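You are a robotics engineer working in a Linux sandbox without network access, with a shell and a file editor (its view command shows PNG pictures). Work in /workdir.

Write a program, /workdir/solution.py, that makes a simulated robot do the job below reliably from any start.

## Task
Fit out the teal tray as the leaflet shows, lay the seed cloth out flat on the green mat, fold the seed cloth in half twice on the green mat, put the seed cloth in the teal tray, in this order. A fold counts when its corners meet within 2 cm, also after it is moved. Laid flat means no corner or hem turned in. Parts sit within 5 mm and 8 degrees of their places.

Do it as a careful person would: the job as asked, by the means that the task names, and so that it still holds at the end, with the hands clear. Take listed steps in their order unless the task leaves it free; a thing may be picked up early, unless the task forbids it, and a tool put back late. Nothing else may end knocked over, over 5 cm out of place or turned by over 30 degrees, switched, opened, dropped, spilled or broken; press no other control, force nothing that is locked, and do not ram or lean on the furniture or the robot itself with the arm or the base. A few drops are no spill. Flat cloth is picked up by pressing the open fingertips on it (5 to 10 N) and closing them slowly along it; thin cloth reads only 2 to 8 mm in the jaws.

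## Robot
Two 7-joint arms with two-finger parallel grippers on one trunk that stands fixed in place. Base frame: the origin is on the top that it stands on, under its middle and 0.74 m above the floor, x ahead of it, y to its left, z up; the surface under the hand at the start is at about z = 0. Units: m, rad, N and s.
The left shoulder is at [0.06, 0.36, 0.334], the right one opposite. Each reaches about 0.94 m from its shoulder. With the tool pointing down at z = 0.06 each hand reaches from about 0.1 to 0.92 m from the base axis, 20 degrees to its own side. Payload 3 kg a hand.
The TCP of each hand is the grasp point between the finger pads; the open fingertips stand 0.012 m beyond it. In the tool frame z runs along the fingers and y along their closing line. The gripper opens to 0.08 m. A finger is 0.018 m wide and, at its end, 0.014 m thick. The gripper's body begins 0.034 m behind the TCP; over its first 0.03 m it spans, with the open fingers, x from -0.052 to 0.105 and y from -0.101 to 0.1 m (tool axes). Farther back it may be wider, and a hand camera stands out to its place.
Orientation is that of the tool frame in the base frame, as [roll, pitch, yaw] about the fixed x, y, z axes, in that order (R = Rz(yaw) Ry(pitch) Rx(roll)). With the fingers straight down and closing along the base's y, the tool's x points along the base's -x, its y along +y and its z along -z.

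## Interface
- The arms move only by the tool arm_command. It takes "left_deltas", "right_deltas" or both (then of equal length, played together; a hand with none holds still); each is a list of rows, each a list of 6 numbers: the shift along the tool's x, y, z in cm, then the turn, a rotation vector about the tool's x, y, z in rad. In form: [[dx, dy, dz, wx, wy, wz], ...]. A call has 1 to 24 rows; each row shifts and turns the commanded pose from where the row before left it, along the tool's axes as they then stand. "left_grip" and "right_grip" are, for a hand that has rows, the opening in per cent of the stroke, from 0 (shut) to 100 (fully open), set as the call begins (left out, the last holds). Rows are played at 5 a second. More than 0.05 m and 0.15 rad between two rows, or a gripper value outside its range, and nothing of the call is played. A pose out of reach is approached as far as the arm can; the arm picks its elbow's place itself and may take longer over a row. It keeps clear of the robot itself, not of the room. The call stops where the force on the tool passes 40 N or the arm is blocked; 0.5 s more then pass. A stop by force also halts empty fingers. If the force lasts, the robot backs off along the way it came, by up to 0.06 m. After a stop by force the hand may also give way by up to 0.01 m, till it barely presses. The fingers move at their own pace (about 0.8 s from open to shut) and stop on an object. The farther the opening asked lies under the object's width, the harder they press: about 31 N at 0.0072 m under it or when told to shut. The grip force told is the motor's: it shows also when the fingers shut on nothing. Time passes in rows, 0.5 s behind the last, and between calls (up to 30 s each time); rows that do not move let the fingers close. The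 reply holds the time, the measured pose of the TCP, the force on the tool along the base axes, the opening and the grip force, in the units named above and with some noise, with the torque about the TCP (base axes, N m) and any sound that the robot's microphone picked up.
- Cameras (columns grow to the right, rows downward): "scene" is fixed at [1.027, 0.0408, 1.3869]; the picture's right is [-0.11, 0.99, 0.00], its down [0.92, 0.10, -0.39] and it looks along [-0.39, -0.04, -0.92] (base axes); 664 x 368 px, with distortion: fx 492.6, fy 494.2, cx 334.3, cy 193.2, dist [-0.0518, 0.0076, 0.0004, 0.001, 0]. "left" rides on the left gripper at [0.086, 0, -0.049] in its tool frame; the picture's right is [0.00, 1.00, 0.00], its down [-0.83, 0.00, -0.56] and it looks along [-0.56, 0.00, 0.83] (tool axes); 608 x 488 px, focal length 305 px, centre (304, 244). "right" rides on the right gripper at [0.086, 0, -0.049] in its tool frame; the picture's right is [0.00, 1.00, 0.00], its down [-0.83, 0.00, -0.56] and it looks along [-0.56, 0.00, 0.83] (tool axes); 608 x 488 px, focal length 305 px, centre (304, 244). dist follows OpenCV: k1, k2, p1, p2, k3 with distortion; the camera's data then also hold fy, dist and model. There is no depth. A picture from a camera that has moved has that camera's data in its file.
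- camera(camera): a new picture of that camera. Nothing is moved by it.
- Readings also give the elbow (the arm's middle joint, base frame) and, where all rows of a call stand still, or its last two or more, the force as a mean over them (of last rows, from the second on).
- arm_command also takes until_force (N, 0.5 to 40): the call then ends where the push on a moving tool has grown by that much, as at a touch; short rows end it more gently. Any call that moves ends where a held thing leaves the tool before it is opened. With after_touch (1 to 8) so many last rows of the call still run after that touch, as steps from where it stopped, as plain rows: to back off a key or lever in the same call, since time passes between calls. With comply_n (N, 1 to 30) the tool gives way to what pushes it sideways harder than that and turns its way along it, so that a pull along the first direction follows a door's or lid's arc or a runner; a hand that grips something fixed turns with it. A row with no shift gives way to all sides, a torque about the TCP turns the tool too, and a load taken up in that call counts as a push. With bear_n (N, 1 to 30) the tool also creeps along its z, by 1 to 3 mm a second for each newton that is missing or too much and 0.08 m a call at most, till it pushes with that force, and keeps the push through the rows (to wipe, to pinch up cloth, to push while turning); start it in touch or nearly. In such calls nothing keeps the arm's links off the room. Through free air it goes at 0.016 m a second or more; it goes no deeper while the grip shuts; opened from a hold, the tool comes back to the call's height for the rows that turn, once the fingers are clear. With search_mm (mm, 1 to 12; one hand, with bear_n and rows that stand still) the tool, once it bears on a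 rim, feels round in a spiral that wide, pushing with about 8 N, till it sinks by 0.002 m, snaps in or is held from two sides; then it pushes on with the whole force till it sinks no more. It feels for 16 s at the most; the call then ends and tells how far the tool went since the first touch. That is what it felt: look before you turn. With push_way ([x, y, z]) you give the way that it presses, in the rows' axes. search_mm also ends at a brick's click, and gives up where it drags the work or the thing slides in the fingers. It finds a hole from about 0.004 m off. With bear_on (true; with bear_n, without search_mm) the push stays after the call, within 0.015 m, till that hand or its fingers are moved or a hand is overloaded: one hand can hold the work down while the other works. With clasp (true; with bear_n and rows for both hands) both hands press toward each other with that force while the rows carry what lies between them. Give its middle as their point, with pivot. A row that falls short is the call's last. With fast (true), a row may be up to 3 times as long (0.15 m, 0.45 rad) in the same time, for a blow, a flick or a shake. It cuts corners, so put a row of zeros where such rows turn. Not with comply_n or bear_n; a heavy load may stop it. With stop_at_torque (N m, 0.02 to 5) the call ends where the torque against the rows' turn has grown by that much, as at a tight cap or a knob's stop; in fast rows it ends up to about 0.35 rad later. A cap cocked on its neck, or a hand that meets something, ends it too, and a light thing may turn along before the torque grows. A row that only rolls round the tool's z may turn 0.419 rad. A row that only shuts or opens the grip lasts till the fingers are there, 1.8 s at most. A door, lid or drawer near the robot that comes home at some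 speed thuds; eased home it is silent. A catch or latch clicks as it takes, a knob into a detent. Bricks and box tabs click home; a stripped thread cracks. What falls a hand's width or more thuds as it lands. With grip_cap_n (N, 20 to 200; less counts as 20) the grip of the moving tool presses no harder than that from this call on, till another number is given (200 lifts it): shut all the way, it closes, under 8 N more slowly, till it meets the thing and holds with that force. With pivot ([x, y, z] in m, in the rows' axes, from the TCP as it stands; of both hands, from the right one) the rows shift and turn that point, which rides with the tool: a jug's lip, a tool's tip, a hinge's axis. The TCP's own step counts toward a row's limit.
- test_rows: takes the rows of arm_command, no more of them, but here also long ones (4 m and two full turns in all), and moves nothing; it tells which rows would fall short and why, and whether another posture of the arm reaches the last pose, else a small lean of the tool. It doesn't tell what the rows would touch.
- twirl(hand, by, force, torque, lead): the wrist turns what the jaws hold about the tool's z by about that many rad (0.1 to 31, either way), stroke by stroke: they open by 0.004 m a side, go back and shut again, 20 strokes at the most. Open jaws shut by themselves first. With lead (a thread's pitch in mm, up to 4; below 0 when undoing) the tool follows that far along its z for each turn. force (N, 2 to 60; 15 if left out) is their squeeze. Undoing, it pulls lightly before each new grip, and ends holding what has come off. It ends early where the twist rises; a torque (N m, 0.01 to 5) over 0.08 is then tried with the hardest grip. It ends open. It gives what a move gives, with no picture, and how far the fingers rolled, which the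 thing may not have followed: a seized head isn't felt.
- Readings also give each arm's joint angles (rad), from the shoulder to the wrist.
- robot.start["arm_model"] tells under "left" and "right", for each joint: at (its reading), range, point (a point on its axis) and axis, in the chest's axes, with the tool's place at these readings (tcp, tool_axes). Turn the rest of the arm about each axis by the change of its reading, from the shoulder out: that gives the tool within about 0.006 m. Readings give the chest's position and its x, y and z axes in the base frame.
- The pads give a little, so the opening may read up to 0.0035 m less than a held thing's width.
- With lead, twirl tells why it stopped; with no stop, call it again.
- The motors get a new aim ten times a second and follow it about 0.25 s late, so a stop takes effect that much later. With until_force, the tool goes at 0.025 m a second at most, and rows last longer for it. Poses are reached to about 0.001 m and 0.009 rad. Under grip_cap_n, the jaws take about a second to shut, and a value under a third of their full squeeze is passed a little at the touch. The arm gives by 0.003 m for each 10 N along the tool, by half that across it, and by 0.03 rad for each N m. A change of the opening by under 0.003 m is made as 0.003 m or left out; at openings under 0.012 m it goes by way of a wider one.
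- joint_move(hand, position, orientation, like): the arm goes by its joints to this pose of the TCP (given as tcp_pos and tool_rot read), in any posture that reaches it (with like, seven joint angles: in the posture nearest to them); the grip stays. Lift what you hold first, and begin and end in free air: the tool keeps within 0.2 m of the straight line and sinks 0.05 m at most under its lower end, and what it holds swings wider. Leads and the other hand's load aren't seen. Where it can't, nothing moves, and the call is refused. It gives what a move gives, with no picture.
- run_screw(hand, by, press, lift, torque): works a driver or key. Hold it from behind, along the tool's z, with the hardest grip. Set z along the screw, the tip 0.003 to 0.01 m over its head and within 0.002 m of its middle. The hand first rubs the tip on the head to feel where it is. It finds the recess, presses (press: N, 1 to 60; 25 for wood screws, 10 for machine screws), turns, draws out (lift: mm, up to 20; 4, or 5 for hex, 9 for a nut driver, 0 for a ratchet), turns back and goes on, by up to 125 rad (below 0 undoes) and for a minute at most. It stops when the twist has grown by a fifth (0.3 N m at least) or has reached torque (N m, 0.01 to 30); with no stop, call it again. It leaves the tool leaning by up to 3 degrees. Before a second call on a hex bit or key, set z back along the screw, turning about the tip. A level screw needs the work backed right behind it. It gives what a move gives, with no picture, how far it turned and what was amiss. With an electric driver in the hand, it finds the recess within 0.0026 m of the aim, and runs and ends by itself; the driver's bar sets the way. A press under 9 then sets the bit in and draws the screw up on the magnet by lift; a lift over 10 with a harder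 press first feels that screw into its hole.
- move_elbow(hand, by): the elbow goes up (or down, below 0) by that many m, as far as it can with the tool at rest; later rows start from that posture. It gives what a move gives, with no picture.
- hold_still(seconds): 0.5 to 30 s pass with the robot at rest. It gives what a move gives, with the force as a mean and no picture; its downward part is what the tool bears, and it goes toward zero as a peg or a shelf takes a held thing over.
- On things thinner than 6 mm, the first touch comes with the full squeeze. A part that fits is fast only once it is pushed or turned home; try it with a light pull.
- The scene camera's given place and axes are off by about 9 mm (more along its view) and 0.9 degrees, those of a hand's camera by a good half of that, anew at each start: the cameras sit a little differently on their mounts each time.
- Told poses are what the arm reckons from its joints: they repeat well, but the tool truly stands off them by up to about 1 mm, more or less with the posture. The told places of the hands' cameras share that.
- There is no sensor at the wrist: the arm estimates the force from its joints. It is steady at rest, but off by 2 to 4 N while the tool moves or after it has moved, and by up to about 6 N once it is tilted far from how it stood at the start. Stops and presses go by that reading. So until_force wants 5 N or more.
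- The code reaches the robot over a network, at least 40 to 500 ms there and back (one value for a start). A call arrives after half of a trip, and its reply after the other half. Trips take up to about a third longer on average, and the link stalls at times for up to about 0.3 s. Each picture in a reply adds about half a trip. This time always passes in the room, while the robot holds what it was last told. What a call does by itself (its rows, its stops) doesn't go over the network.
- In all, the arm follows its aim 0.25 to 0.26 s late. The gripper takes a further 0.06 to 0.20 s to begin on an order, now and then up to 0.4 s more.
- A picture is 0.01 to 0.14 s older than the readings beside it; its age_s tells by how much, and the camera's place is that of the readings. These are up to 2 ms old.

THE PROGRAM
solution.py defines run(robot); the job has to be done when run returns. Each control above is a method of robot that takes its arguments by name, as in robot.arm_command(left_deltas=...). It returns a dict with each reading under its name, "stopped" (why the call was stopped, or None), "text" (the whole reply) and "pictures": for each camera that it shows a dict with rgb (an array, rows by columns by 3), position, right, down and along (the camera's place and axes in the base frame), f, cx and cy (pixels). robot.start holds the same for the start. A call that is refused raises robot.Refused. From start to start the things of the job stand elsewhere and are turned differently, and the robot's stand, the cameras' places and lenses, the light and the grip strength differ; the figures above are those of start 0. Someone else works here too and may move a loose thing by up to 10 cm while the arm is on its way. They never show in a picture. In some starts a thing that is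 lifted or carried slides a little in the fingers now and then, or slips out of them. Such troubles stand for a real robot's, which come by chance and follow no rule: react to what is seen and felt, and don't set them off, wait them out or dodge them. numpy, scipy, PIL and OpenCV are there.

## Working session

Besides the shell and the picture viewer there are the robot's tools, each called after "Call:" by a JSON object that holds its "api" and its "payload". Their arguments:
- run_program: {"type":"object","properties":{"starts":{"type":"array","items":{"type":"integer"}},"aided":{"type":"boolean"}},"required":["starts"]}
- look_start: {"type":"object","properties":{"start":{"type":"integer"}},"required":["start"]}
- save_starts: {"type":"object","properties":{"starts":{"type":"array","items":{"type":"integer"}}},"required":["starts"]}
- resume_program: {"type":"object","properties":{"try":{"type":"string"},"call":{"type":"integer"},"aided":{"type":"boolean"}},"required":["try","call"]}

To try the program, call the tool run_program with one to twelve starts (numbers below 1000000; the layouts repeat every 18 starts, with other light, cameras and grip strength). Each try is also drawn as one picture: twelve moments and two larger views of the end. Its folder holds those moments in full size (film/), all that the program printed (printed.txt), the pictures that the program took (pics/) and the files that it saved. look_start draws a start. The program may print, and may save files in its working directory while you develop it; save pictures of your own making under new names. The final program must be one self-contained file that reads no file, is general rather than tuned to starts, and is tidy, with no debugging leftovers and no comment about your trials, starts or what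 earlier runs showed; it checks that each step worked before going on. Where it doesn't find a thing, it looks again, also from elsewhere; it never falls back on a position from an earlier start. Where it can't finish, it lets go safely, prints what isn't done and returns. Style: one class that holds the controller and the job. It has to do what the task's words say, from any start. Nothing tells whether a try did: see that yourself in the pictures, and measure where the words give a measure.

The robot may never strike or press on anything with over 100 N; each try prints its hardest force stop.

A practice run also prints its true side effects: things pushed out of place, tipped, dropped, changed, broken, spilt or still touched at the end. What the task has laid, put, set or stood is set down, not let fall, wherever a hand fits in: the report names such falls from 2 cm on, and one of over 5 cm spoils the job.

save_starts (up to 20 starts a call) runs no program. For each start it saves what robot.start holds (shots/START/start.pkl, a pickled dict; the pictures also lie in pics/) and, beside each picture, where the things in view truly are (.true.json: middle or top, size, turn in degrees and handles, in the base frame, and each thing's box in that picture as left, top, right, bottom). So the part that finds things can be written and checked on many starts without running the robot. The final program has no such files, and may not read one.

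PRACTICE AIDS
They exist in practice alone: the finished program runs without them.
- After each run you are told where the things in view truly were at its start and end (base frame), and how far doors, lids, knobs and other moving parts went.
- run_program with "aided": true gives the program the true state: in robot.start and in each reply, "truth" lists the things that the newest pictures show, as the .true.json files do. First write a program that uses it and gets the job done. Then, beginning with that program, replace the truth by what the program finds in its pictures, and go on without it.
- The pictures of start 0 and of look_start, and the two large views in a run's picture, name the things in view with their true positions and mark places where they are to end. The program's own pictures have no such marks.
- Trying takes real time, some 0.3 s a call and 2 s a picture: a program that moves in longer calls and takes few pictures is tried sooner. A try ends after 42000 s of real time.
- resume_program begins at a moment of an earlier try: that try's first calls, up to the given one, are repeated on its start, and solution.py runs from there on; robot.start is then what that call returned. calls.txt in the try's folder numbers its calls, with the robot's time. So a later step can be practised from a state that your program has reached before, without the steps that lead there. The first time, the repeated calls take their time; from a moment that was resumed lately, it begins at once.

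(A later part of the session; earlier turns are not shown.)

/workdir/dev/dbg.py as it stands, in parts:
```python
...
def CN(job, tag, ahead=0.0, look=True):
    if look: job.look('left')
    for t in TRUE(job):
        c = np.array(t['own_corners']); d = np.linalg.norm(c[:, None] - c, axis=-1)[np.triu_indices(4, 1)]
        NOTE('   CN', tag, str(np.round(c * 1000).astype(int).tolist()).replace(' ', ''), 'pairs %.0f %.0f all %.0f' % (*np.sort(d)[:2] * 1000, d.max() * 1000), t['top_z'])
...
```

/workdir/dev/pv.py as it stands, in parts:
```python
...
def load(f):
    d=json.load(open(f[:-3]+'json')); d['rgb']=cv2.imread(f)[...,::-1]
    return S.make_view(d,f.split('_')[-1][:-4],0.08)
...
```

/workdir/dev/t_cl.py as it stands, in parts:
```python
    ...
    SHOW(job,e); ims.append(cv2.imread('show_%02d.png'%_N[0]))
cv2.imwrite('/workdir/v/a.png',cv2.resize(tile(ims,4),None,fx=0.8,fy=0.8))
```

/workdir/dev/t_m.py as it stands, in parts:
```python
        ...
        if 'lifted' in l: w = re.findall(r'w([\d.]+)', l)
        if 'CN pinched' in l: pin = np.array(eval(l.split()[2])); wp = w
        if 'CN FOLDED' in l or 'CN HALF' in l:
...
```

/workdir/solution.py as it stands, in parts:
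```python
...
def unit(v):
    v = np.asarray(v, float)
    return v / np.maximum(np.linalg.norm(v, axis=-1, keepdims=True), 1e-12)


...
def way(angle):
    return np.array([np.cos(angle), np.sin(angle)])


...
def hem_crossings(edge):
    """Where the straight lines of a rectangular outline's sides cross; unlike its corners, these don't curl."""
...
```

```bash
cd /workdir; cat > dev/t_att.py <<'EOF'
"""one line per fold attempt"""
import sys,glob,re,numpy as np
for d in sorted(glob.glob('/workdir/runs/%s_start*'%sys.argv[1])):
    L=open(d+'/log.txt').read().split('\n'); out=''; flat=None; n=0
    for k,l in enumerate(L):
        if l.startswith('show') and 'FLAT' in l: flat=(l.split()[1],L[k-1]); n+=1
        if l.startswith('   skew'):
            c=np.array(eval(re.search(r'\[\[.*\]\]',flat[1]).group(0))); m=c[:,:2].mean(0)
            o=[np.argmax((c[:,:2]-m)@w) for w in ((1,1),(1,-1),(-1,-1),(-1,1))]; c=c[o]
            s=np.linalg.norm((c-np.roll(c,-1,0))[:,:2],axis=1).round().astype(int)
            out='%s s%-2s n%d z%s L%d sk%5s'%(d.split('start')[1],flat[0],n,str(c[:,2].tolist()).replace(' ',''),s.min(),l.split()[1]); n=0; f=0
        if not out:
            if l.startswith('TROUBLE') and flat: print('   ',l[:70])
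            continue
        if l.startswith(('   CN FOLDED','   CN END')):
            c=np.array(eval(re.search(r'\[\[.*\]\]',l).group(0)))[o]; f+=1
            P=lambda v:'(%d,%d)'%tuple(v[:2])
            if f==1: out+=' F1 '+P(c[0]-c[3])+P(c[1]-c[2])
            elif f==2: out+=' F2 '+''.join(P(c[j]-c[1]) for j in (2,3,0))+' '+l.split()[-2]
            else: out+=' END '+l.split()[-2]
        if l.startswith('   CN MISSED'): out+=' miss'
        if l.startswith('   blunt'): out+=' b%.0f'%float(l.split()[1])
        if l.startswith(('TROUBLE','ROUND DONE')) or k==len(L)-1: print(out,l[8:34] if l.startswith('T') else 'OK'); out=''
EOF
python3 dev/t_att.py 129; grep -c ELBOW runs/129_*/log.txt | grep -v ":0"; grep -h -B2 FORCE runs/129_*/log.txt | cut -c1-200
```

```text
72 s5  n1 z[7,2,10,7] L304 sk -5.6 F1 (1,-4)(0,-3) F2 (6,4)(7,1)(0,-1) 14 b4 END 9 b5 OK
72 s14 n1 z[1,5,12,11] L307 sk -5.0 F1 (-1,-7)(1,1) F2 (11,6)(13,6)(6,8) 14 b6 END 14 b12 the cloth did not stay fol
72 s30 n1 z[1,1,6,8] L306 sk -4.6 F1 (-1,-7)(-4,-3) F2 (4,1)(14,5)(7,5) 16 b7 END 15 b9 OK
73 s19 n2 z[1,1,11,8] L312 sk  1.4 F1 (0,2)(2,3) F2 (13,2)(13,4)(10,0) 16 b4 END 11 b3 OK
73 s53 n2 z[2,1,10,10] L310 sk  2.9 F1 (1,2)(0,5) F2 (12,-5)(51,32)(21,2) 60 a fold did not come out sq
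73 s64 n1 z[1,1,9,12] L305 sk  4.8 F1 (1,-1)(3,2) F2 (3,-4)(40,29)(4,-5) 50 a fold did not come out sq
73 s75 n1 z[4,1,10,12] L309 sk  4.8 F1 (1,2)(0,7) F2 (18,-5)(54,30)(26,7) 62 a fold did not come out sq
74 s9  n2 z[1,1,4,9] L305 sk  5.0 F1 (1,6)(-1,5) F2 (15,0)(15,8)(13,0) 19 b5 END 15 b5 OK
74 s24 n2 z[1,1,5,11] L308 sk -3.2 F1 (2,-3)(-1,-2) a hand could not get to it
74 s34 n1 z[1,11,4,9] L304 sk -5.7 F1 (-3,5)(14,15) F2 (29,10)(65,53)(22,8) 84 a fold did not come out sq
74 s73 n4 z[3,1,16,16] L306 sk  3.1 F1 (2,2)(0,6) F2 (10,-4)(21,11)(20,7) 25 b12 the cloth's corners do not
75 s9  n2 z[1,1,13,1] L310 sk -5.6 F1 (1,-6)(0,-6) F2 (2,1)(8,3)(2,1) 11 b4 END 12 b5 OK
75 s17 n1 z[1,1,12,14] L306 sk -0.8 F1 (2,-2)(1,3) F2 (8,-4)(7,-6)(1,-9) 10 b3 END 8 b5 OK
76 s22 n1 z[1,13,16,13] L304 sk  6.3 F1 (1,2)(-4,9) F2 (17,2)(17,9)(8,1) 19 b5 END 20 b10 OK
76 s38 n2 z[1,1,11,12] L312 sk  2.9 F1 (2,3)(0,6) F2 (17,2)(19,10)(17,5) 21 b4 END 22 b11 OK
77 s11 n1 z[1,4,10,11] L306 sk  1.0 F1 (0,-2)(-1,-1) F2 (12,6)(15,10)(9,11) 18 b7 END 18 b12 the cloth did not stay fol
77 s31 n2 z[3,1,11,10] L311 sk  7.2 F1 (2,-1)(2,6) F2 (13,1)(16,4)(9,-3) 17 b3 END 14 b5 OK
77 s52 n1 z[1,1,13,10] L308 sk 12.0 F1 (0,4)(1,8) F2 (15,2)(15,4)(11,-3) 16 b1 END 13 b4 OK
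78 s7  n1 z[1,12,12,13] L308 sk -3.1 F1 (2,-6)(-4,7) F2 (4,-2)(4,-5)(2,-7) 8 b2 END 7 b2 OK
78 s33 n1 z[1,1,12,1] L309 sk  7.2 F1 (3,4)(0,3) F2 (13,2)(12,9)(8,1) 17 b4 END 15 b6 OK
79 s6  n1 z[1,6,11,12] L305 sk  1.1 F1 (1,4)(0,6) F2 (18,-1)(20,7)(15,0) 21 b5 END 23 b10 OK
79 s23 n1 z[2,1,14,10] L310 sk -6.5 F1 (1,-6)(0,-2) F2 (7,6)(8,2)(3,1) 9 b6 END 20 b10 OK
80 s14 n1 z[1,1,10,13] L308 sk  4.5 F1 (-1,-1)(-1,3) F2 (4,-4)(6,-2)(2,-4) 7 b3 END 6 b3 OK
80 s32 n2 z[1,2,16,8] L308 sk -6.9 F1 (3,-6)(0,-4) F2 (9,3)(22,7)(13,6) 23 b8 the cloth's corners do not
80 s41 n1 z[1,4,3,1] L308 sk -0.8 F1 (-2,0)(-3,6) F2 (24,7)(25,12)(21,12) 29 b8 END 25 b11 OK
81 s17 n1 z[1,1,12,8] L310 sk -2.1 F1 (1,-4)(1,-3) F2 (9,6)(9,4)(4,4) 11 b7 END 22 b12 the cloth did not stay fol
81 s33 n2 z[4,10,6,1] L310 sk  5.1 F1 (-5,7)(-2,8) miss a fold did not come out sq
81 s43 n1 z[4,9,8,1] L304 sk  5.0 F1 (-1,6)(-10,8) F2 (34,5)(75,63)(57,23) 99 a fold did not come out sq
82 s18 n1 z[1,2,2,1] L304 sk-13.7 F1 (0,-10)(0,-6) F2 (7,6)(7,2)(-16,-2) 25 b4 END 21 b5 OK
83 s11 n1 z[1,1,11,12] L311 sk  6.3 F1 (0,3)(1,7) F2 (14,1)(15,5)(12,2) 16 b4 END 15 b4 OK
83 s22 n2 z[1,8,1,1] L305 sk  2.1 F1 (1,-1)(0,2) F2 (5,-1)(-22,-33)(-24,-34) 44 a fold did not come out sq
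83 s36 n1 z[2,1,13,6] L311 sk -4.5 F1 (1,-5)(-1,-1) a hand could not get to it
83 s44 n1 z[6,1,16,22] L303 sk -2.6 F1 (2,-4)(-4,0) a hand could not get to it
show 58  area 0.45 open 0.45
2098.2 pressed   l [615  14  14] F[-1 -1  4] w43.8 g1 | r [ 446 -154   14] F[-2 -1  5] w43.9 g1 |  rt3689
FORCE {'step': 0.0112, 'rest': 1, 'bear_n': 8, 'left_grip': np.float64(45.375), 'right_grip': np.float64(45.375)} time: 2098.8 | left_tcp_pos: [0.615, 0.0144, 0.0138] | left_tool_rot: [-3.138, 0.0, 0.
```

```bash
cd /workdir && cat > dev/t_rid.py <<'EOF'
import sys,glob,cv2,numpy as np
# t_rid.py run start:attempt ...
rows=[]
for a in sys.argv[2:]:
    s,n=a.split(':'); d='/workdir/runs/%s_start%s'%(sys.argv[1],s); k=0; atts=[]; show=None
    for l in open(d+'/log.txt'):
        if l.startswith('   skew'): atts.append([])
        if l.startswith('show') and atts and l.split()[2] in ('fold','BAD','take'): atts[-1].append(d+'/show_%02d.png'%int(l.split()[1]))
        if l.startswith(('   CN astride','   CN pinched','   CN turned','   CN stake','   CN v')):
            if 'pinched' in l and not any('snap' in f for f in atts[-1]): continue
            k+=1
            if atts: atts[-1].append(d+'/snap_%02d.png'%k)
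    ims=[cv2.resize(cv2.imread(f),(350,290)) for f in atts[int(n)-1][1:6]]; ims+=[ims[0]*0]*(5-len(ims))
    cv2.putText(ims[0],a,(3,25),0,0.9,(0,0,255),2); rows.append(np.hstack(ims))
cv2.imwrite('/workdir/v/a.png',np.vstack(rows))
EOF
python3 dev/t_rid.py 129 73:1 73:2 74:3 81:3 83:2; grep -h -B3 "could not get to it" runs/129_start{74,83}/log.txt | cut -c1-330; tail -12 runs/129_start82/log.txt | cut -c1-130
```

```text
1176.5 lifted    l [472  55  70] F[ 0  4 -3] w3.2 g41 | r [584  55  29] F[1 1 3] w4.6 g41 |  rt2264
   CN pinched [[599,171,3],[603,163,1],[597,-69,8],[599,-68,7]] pairs 2 9 all 240 0.075
1183.6 SHORT left [ 0.629  0.114  0.183 -1.571  0.38   0.   ] off 43 [-2.37 -0.26  2.79  2.23  0.78  0.51 -1.43] [0.19, 0.272, 0.6201]  || left hand out of reach, approached as far as the arm can: row 13 (row 13: the arm would meet the other arm; short by 0.007 m and 0.052 rad) left joints allow a turn about the tool's z of: [2.
TROUBLE a hand could not get to its place
--
1677.8 lifted    l [473  54  70] F[ 1 -1  0] w6.4 g3 | r [584  56  29] F[0 0 1] w3.8 g26 |  rt3254
   CN pinched [[596,182,4],[598,175,8],[601,-68,3],[601,-71,1]] pairs 4 8 all 253 0.072
1685.0 SHORT left [ 0.63   0.113  0.183 -1.571  0.38   0.   ] off 43 [-2.37 -0.26  2.79  2.23  0.76  0.51 -1.42] [0.191, 0.2711, 0.6201]  || left hand out of reach, approached as far as the arm can: row 13 (row 13: the arm would meet the other arm; short by 0.006 m and 0.052 rad) left joints allow a turn about the tool's z of: [
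TROUBLE a hand could not get to its place
--
1953.1 lifted    l [477  55  71] F[ 2 -2 -2] w3.8 g26 | r [588  55  30] F[1 1 0] w4.5 g26 |  rt3788
   CN pinched [[602,176,9],[600,181,1],[603,-70,1],[599,-69,3]] pairs 5 10 all 251 0.073
1960.3 SHORT left [ 0.63   0.113  0.183 -1.571  0.38   0.   ] off 54 [-2.19 -0.25  2.64  2.27  0.82  0.48 -1.35] [0.1781, 0.2621, 0.6221]  || left hand out of reach, approached as far as the arm can: row 12 (row 12: the arm would meet the other arm; short by 0.006 m and 0.052 rad) left joints allow a turn about the tool's z of: 
TROUBLE a hand could not get to its place
1210.1 pressed   l [560 355  38] F[ 2 -1  3] w44.0 g0 | r [ 460 -326  300] F[-1  0 -2] w80.1 g0 |  rt2111
1219.4 pinch     l [560 355  32] F[ 1 -3  8] w0.0 g27 | r [ 460 -326  300] F[-1  0 -2] w80.1 g0 |  rt2157
1221.9 lifted    l [559 355  45] F[ 2 -1  1] w0.0 g27 | r [ 460 -326  300] F[-1  0 -2] w80.1 g0 |  rt2169
   tray [539.8 380.9] 0.0 ([0.54, 0.381, 0.016], 90.0)
1246.7 pressed   l [540 355  37] F[ 2 -1  3] w43.5 g0 | r [ 460 -326  300] F[-1  0 -1] w80.1 g0 |  rt2192
1256.7 pinch     l [540 355  32] F[ 2 -2  6] w0.0 g29 | r [ 460 -326  300] F[-2  0 -1] w80.1 g0 |  rt2251
1259.0 lifted    l [539 355  45] F[ 1 -1  0] w0.0 g29 | r [ 460 -326  300] F[-2  0 -1] w80.1 g0 |  rt2263
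   tray [539.7 380.7] 0.1 ([0.54, 0.381, 0.016], 90.0)
1286.2 pressed   l [520 355  38] F[ 2 -1  3] w43.5 g0 | r [ 461 -325  300] F[-1 -1 -1] w80.1 g0 |  rt2285
1293.7 pinch     l [520 354  33] F[1 0 3] w0.0 g32 | r [ 461 -325  300] F[-2  0 -1] w80.1 g0 |  rt2307
1296.2 lifted    l [519 355  48] F[2 0 1] w0.0 g32 | r [ 461 -325  300] F[-2 -1 -2] w80.1 g0 |  rt2318
UNFOLDED
```

View /workdir/v/a.png

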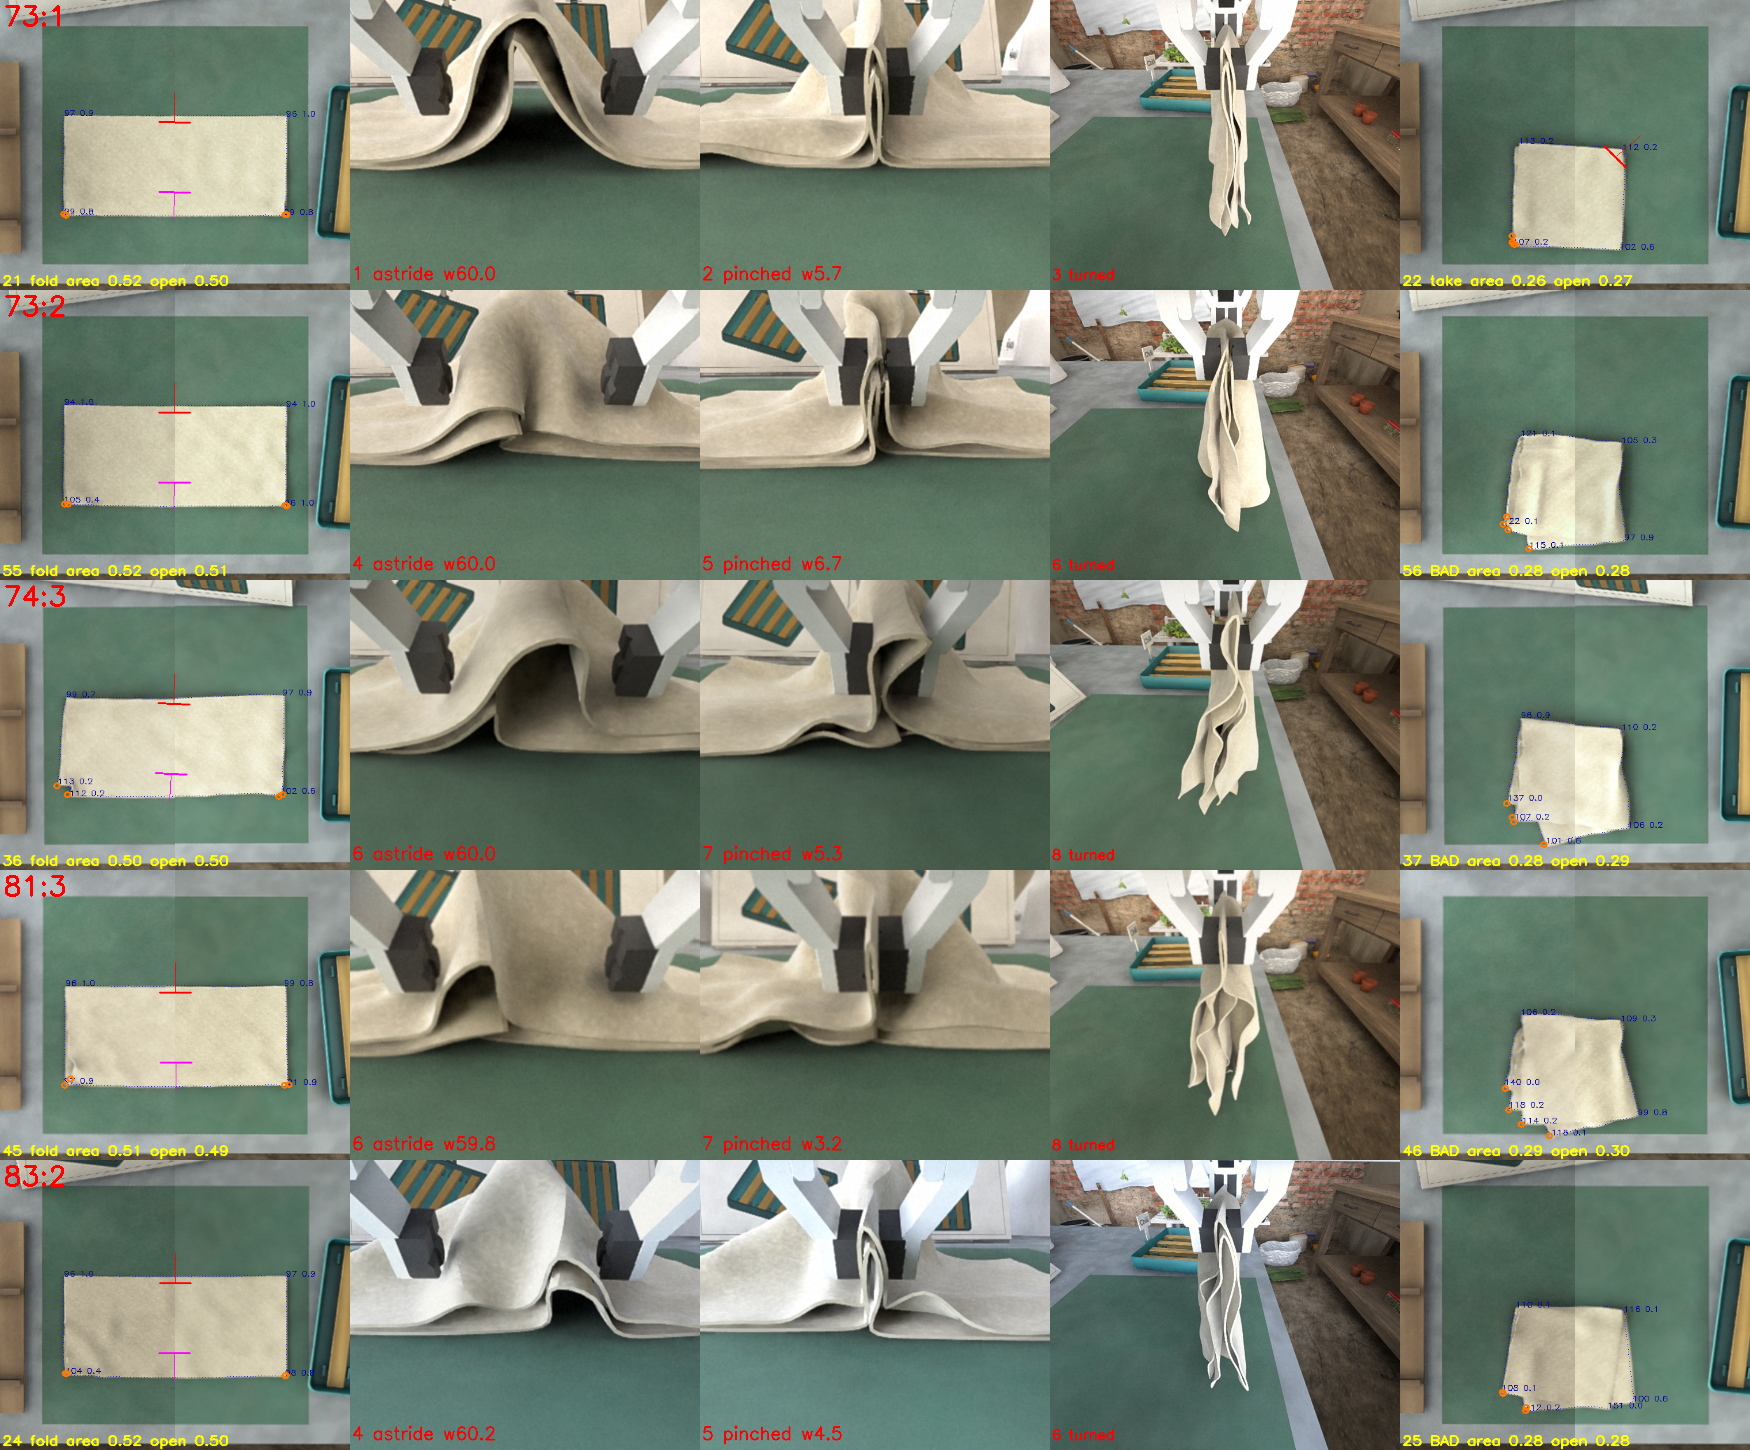

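```bash
cd /workdir && cat > dev/t_cut.py <<'EOF'
import sys,glob,re,pickle; sys.path.insert(0,'/workdir')
from solution import *
rows=[]
for d in sorted(sum([glob.glob('runs/%s_*'%r) for r in sys.argv[1:]],[]),key=lambda s:int(s.split('start')[1])):
    out=''
    for l in open(d+'/log.txt'):
        m=re.match(r'show (\d+) (take|end)',l)
        if not m: continue
        s=pickle.load(open(d+'/show_%02d.pkl'%int(m[1]),'rb')); e=s['edge']
        if e is None: continue
        if m[2]=='take': out=''
        c=np.array(s['truth'][0]['own_corners']); X=hem_crossings(e); k=np.argmax(X@way(-np.pi/4)); u=unit(X[k]-X.mean(0))
        cut=X[k]@u-(e@u).max(); L=1000*np.linalg.norm(np.roll(X-np.roll(X,1,0),-k,0),axis=1); sp=1000*np.linalg.norm(c[:,None]-c,axis=-1).max()
        out+=' | %2.0f z%2.0f cut %2.0f RFLB %3.0f %3.0f %3.0f %3.0f top %2.0f'%(sp,1000*np.ptp(c[:,2]),1000*cut,*L,1000*s['truth'][0]['top_z'])
        if m[2]=='end': rows.append((sp,d.split('start')[1]+' '+m[1].ljust(2)+out))
for _,r in sorted(rows): print(r)
EOF
python3 dev/t_cut.py 129; grep -n "unwind left\|skew\|TROUBLE" runs/129_start83/log.txt | tail -12 | cut -c1-150
```

```text
80 18 |  7 z 3 cut  3 RFLB 161 160 162 158 top 13 |  6 z 4 cut  3 RFLB 167 159 150 154 top 47
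78 11 |  8 z 3 cut  2 RFLB 161 161 161 156 top 12 |  7 z 5 cut  2 RFLB 162 155 154 154 top 42
75 21 | 10 z 4 cut  3 RFLB 163 164 159 153 top 14 |  8 z 3 cut  5 RFLB 166 161 153 151 top 39
72 9  | 14 z14 cut  3 RFLB 166 159 159 154 top 15 |  9 z 9 cut  5 RFLB 167 158 145 147 top 46
73 23 | 16 z10 cut  3 RFLB 165 159 160 160 top 15 | 11 z 8 cut  3 RFLB 171 162 149 150 top 40
75 13 | 11 z 7 cut  4 RFLB 161 161 160 155 top 19 | 12 z 6 cut  5 RFLB 169 160 148 150 top 46
77 56 | 16 z 5 cut  2 RFLB 160 155 161 156 top 19 | 13 z 4 cut  4 RFLB 167 158 150 154 top 41
72 18 | 14 z 4 cut  7 RFLB 163 164 160 155 top 16 | 14 z 4 cut 12 RFLB 172 167 146 144 top 47
77 35 | 17 z11 cut  2 RFLB 160 156 159 156 top 17 | 14 z11 cut  5 RFLB 168 160 153 151 top 44
72 34 | 16 z 8 cut  7 RFLB 164 164 159 156 top 20 | 15 z 6 cut  9 RFLB 173 149 146 139 top 50
74 13 | 19 z 9 cut  5 RFLB 164 157 158 154 top 16 | 15 z 8 cut  5 RFLB 169 158 147 146 top 42
83 15 | 16 z 5 cut  4 RFLB 163 161 160 159 top 17 | 15 z 4 cut  4 RFLB 168 157 155 150 top 39
78 37 | 17 z 7 cut  4 RFLB 161 161 159 156 top 16 | 15 z 5 cut  6 RFLB 167 164 145 147 top 45
77 15 | 18 z 9 cut  7 RFLB 162 165 157 153 top 16 | 18 z 5 cut 12 RFLB 171 168 145 143 top 46
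79 27 |  9 z 5 cut  6 RFLB 164 161 159 154 top 16 | 20 z 6 cut 10 RFLB 170 154 145 141 top 52
76 26 | 19 z 3 cut  5 RFLB 165 157 158 154 top 18 | 20 z 2 cut 10 RFLB 172 162 142 150 top 47
82 22 | 25 z 8 cut  3 RFLB 167 162 161 158 top 20 | 21 z 7 cut  5 RFLB 167 159 145 144 top 49
81 21 | 11 z 5 cut  6 RFLB 165 161 159 157 top 14 | 22 z 7 cut 12 RFLB 173 164 143 133 top 54
76 42 | 21 z 5 cut  4 RFLB 161 162 157 153 top 18 | 22 z 3 cut 11 RFLB 170 172 140 142 top 46
79 10 | 21 z 2 cut  5 RFLB 162 161 159 155 top 17 | 23 z 2 cut 10 RFLB 168 170 149 147 top 38
80 45 | 29 z15 cut  8 RFLB 164 167 161 156 top 18 | 25 z13 cut 11 RFLB 168 173 153 141 top 49
31:   unwind left [ 0.76 -0.28 -0.81  2.43 -0.31  1.11 -0.24] [-0.04 -0.2  -0.03  2.44 -0.11  1.07 -0.4 ] [-0. -0.  0.  4.  5.  5.]
165:   skew 6.3
189:   unwind left [-1.3   0.68  1.94  2.16 -0.68  1.36 -0.64] [ 0.41 -0.18  0.    2.21 -0.05  1.13 -1.13] [ 0. -0. -1.  4. -1.  2.]
270:   skew 2.1
294:   unwind left [-1.96  0.25  2.43  2.2  -0.23  1.16 -1.  ] [ 0.4  -0.18  0.02  2.21 -0.05  1.14 -1.14] [-0.  0.  0. -5. -2.  0.]
300:TROUBLE a fold did not come out square
377:   skew -4.5
402:TROUBLE a hand could not get to its place
403:   unwind left [-1.98  0.24  2.44  2.2  -0.22  1.16 -1.01] [ 0.38 -0.18  0.04  2.21 -0.04  1.14 -1.14] [ 0. -0.  1.  1. -1.  2.]
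444:   skew -2.6
466:TROUBLE a hand could not get to its place
```

```bash
cd /workdir && wc -l src/*.py && cat src/a_head.py && cat src/h_job.py
```

```text
   192 src/a_head.py
   161 src/b_vision.py
   210 src/c_parts_vision.py
   234 src/d_cloth_vision.py
   244 src/e_class.py
   458 src/f_parts.py
   484 src/g_cloth.py
    51 src/h_job.py
  2034 total
"""Fit out the sprouting tray, lay the seed cloth flat, fold it twice and put it in the tray."""
from contextlib import suppress
from itertools import combinations, product
from types import SimpleNamespace

import cv2
import numpy as np
from scipy.optimize import least_squares
from scipy.spatial.transform import Rotation

HANDS = ("left", "right")
SIDE = {"left": 1.0, "right": -1.0}
OTHER = {"left": "right", "right": "left"}
UP = np.array([0.0, 0.0, 1.0])
ROWS = 24

# The hand, in its tool frame (m).
TIP = 0.012
STROKE = 0.08
CAMERA_MOUNT = np.array([0.086, 0.0, -0.049])
FLIP = np.diag([-1.0, 1.0, -1.0])
HAND_BOXES = (((-0.034, -0.101, -0.12), (0.034, 0.101, -0.034)),
              ((-0.052, -0.025, -0.12), (0.105, 0.025, -0.034)))
# From the shoulder to the wrist: any nearer, and the elbow swings back to the wall.
REACH = (0.35, 0.79)
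SAFE_HEIGHT = 0.17
# Nearer to its shoulder than this, an arm is too stiff to press gently on the table.
STIFF_RANGE = 0.425

# The things of the job (m).
CLOTH = 0.313
TRAY = np.array([0.229, 0.229, 0.031])
TRAY_FLOOR = 0.004
SLOTS = (0.078, 0.026, -0.026, -0.078)
POCKET = np.array([-0.1218, 0.0])
POCKET_FLOOR = 0.012
POCKET_THROAT = 0.0295
BOARD = np.array([0.3, 0.2, 0.008])
RIBS = (-0.04, 0.1)
HOLDER = np.array([-0.1395, 0.03])
LATH = np.array([0.218, 0.024, 0.012])
PLATE = np.array([0.002, 0.056, 0.032])
STAKE = np.array([0.002, 0.014, 0.05])
PLATE_HEIGHT = STAKE[2] + PLATE[2] / 2

# How hard the fingertips press on cloth that they pinch up (N).
PINCH_FORCE = 8
# A pinch across a hem: how far inside it the inner fingertip stands, and the opening (m).
HEM_DEPTH = 0.034
HEM_OPENING = 0.044
# The opening with which the folded cloth is taken, and what four layers read at least in the jaws.
WIDE_OPENING = 0.07
FOUR_LAYERS = 0.0025
# The opening that straddles the folded cloth's ridge, and how much deeper than the spine that then sits in the jaws.
RIDGE_OPENING = 0.06
RIDGE_DEPTH = 0.008
# How far inside a hem the shut fingers stand as they begin to smooth it out.
SWEEP_DEPTH = 0.085
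# The height at which the fingers glide just clear of one layer of cloth, and their opening then.
GLIDE_HEIGHT = 0.0158
GLIDE_OPENING = 0.025

STEPS = ("fit out the tray", "lay the cloth flat", "fold the cloth twice", "put the cloth in the tray")
# How often a thing is tried: failures in a row, rounds of looking for laths, passes and
# sweeps in laying the cloth flat, and fresh starts with the cloth.
GIVE_UP = 4
ROUNDS = 16
PASSES = 24
SWEEPS = 6
FRESH_STARTS = 5

# The mat's colour as log(G/R), log(G/B); every picture is balanced to it.
MAT_CHROMA = np.array([0.27, 0.16])


# ---------------------------------------------------------------- geometry

def unit(v):
    v = np.asarray(v, float)
    return v / np.maximum(np.linalg.norm(v, axis=-1, keepdims=True), 1e-12)


def wrap(angle, period=2 * np.pi):
    return (angle + period / 2) % period - period / 2


def ramp(values, low, high):
    return np.clip((values - low) / (high - low), 0, 1)


def heading(v):
    return float(np.arctan2(v[1], v[0]))


def way(angle):
    return np.array([np.cos(angle), np.sin(angle)])


def cross(a, b):
    return a[..., 0] * b[..., 1] - a[..., 1] * b[..., 0]


def at(xy, z):
    xy = np.asarray(xy, float)[..., :2]
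    return np.concatenate([xy, np.broadcast_to(z, xy.shape[:-1])[..., None]], -1)


def turned(yaw, pitch=0.0, roll=0.0):
    return Rotation.from_euler("xyz", [roll, pitch, yaw]).as_matrix()


def pose(xy, z, yaw, pitch=0.0, roll=0.0):
    """A hand's pose: fingers down, the camera behind them as seen along yaw.

    Pitch swings the fingertips ahead and roll swings them to the left. Yaw is not wrapped.
    """
    return np.array([xy[0], xy[1], z, yaw, pitch, roll], float)


def leaning(xy, z, yaw, lean):
    """A pose whose fingertips are swung away from the robot, whatever its yaw."""
    return pose(xy, z, yaw, lean * np.cos(yaw), -lean * np.sin(yaw))


def tool_axes(p):
    return Rotation.from_euler("yxz", [-p[4], p[5], p[3]]).as_matrix() @ FLIP


def raised(p, by):
    return p + [0, 0, by, 0, 0, 0]


def backed(p, by):
    """A pose drawn back along its fingers."""
    return p - [*(by * tool_axes(p)[:, 2]), 0, 0, 0]


def shifted(p, by):
    return p + [by[0], by[1], 0, 0, 0, 0]


def left_of(v):
    return np.array([-v[1], v[0]])


def beside(place, offset, z):
    """The upright place at an offset in a thing's own level axes."""
    return pose(place[:2] + turned(place[3])[:2, :2] @ offset, z, place[3])


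def bringing(held, goal):
    """The hand's pose that has a thing at a goal, given the thing's place in the hand's upright axes."""
    p = pose(goal, goal[2], goal[3] - held[3], held[4] - goal[4], goal[5])
    p[:3] -= tool_axes(p) @ FLIP @ held[:3]
    return p


def camera_pose(xy, z, yaw, pitch=0.0, roll=0.0):
    """The pose that puts a hand's camera at a point."""
    p = pose(xy, z, yaw, pitch, roll)
    p[:3] -= tool_axes(p) @ CAMERA_MOUNT
    return p


def in_steps(paths, step):
    """The hands' paths, cut alike into steps that are short enough for a row."""
    lines = {hand: [path[:1]] for hand, path in paths.items()}
    for leg in range(1, len(next(iter(paths.values())))):
        spans = [path[leg] - path[leg - 1] for path in paths.values()]
        count = max(max(np.linalg.norm(span[:3]) / step, np.linalg.norm(span[3:]) / 0.125, 1) for span in spans)
        for hand, path in paths.items():
            lines[hand].append(np.linspace(path[leg - 1], path[leg], int(np.ceil(count)) + 1)[1:])
    return {hand: np.vstack(line) for hand, line in lines.items()}


def outline(corners, spacing, inset=0.0):
    """Points along a level polygon (anticlockwise), with their tangents and outward normals."""
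    points, tangents = [], []
    for a, b in zip(corners, np.roll(corners, -1, 0)):
        length = np.linalg.norm(b - a)
        steps = np.linspace(inset, length - inset, spacing)[:, None]
        points.append(a + steps * unit(b - a))
        tangents.append(np.tile(unit(b - a), (spacing, 1)))
    tangents = np.vstack(tangents)
    return np.vstack(points), tangents, np.cross(tangents, UP)


def rectangle(centre, yaw, length, width, z=0.0):
    signs = np.array([[-1, -1], [1, -1], [1, 1], [-1, 1]])
    return at(np.asarray(centre)[:2] + (signs * [length / 2, width / 2]) @ turned(yaw)[:2, :2].T, z)



    # ------------------------------------------------------------ the job

    def handle_cloth(self):
        """Lay the cloth flat, fold it and put it in the tray; what comes out badly is begun afresh."""
        for attempt in range(1, FRESH_STARTS + 1):
            self.done, self.misses = 1, []
            edge = self.lay_flat()
            allowed = 0.0065 + 0.001 * attempt
            try:
                self.done = 2
                if bluntness(self.fold(edge)) > allowed:
                    raise Trouble("the cloth's corners do not meet")
                self.done = 3
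                edge = self.stow()
                if bluntness(edge) > allowed + 0.004 or area_of(edge) < 0.23 * CLOTH ** 2:
                    raise Trouble("the cloth did not stay folded in the tray")
                self.done = 4
                return
            except Trouble as trouble:
                NOTE('TROUBLE', trouble)
                if attempt == FRESH_STARTS:
                    raise
                self.unfold()

    def withdraw(self):
        """Set down whatever a hand still holds, and take both hands clear."""
        holding = [hand for hand in HANDS if self.holds(hand) and self.state[hand + "_grasp_force"] > 2]
        if holding and self.mat is not None:
            hand, other = holding[0], OTHER[holding[0]]
            self.stay([other], 1, opening=STROKE)
            self.move({other: [self.apart(other), self.rest_pose(other)]})
            self.set_down(hand)
        self.rise(HANDS)
        self.stay(HANDS, 2, opening=STROKE)

    def work(self):
        try:
            self.survey()
            self.fit_laths()
            self.fit_label()
            self.rise(HANDS)
            NOTE('PARTS DONE')
            self.handle_cloth()
        except (Trouble, self.robot.Refused) as trouble:
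            print(f"Stopped, because {trouble}. Not done: {'; '.join(STEPS[self.done:])}.")
        self.withdraw()


def run(robot):
    SproutingTrayJob(robot).work()
```

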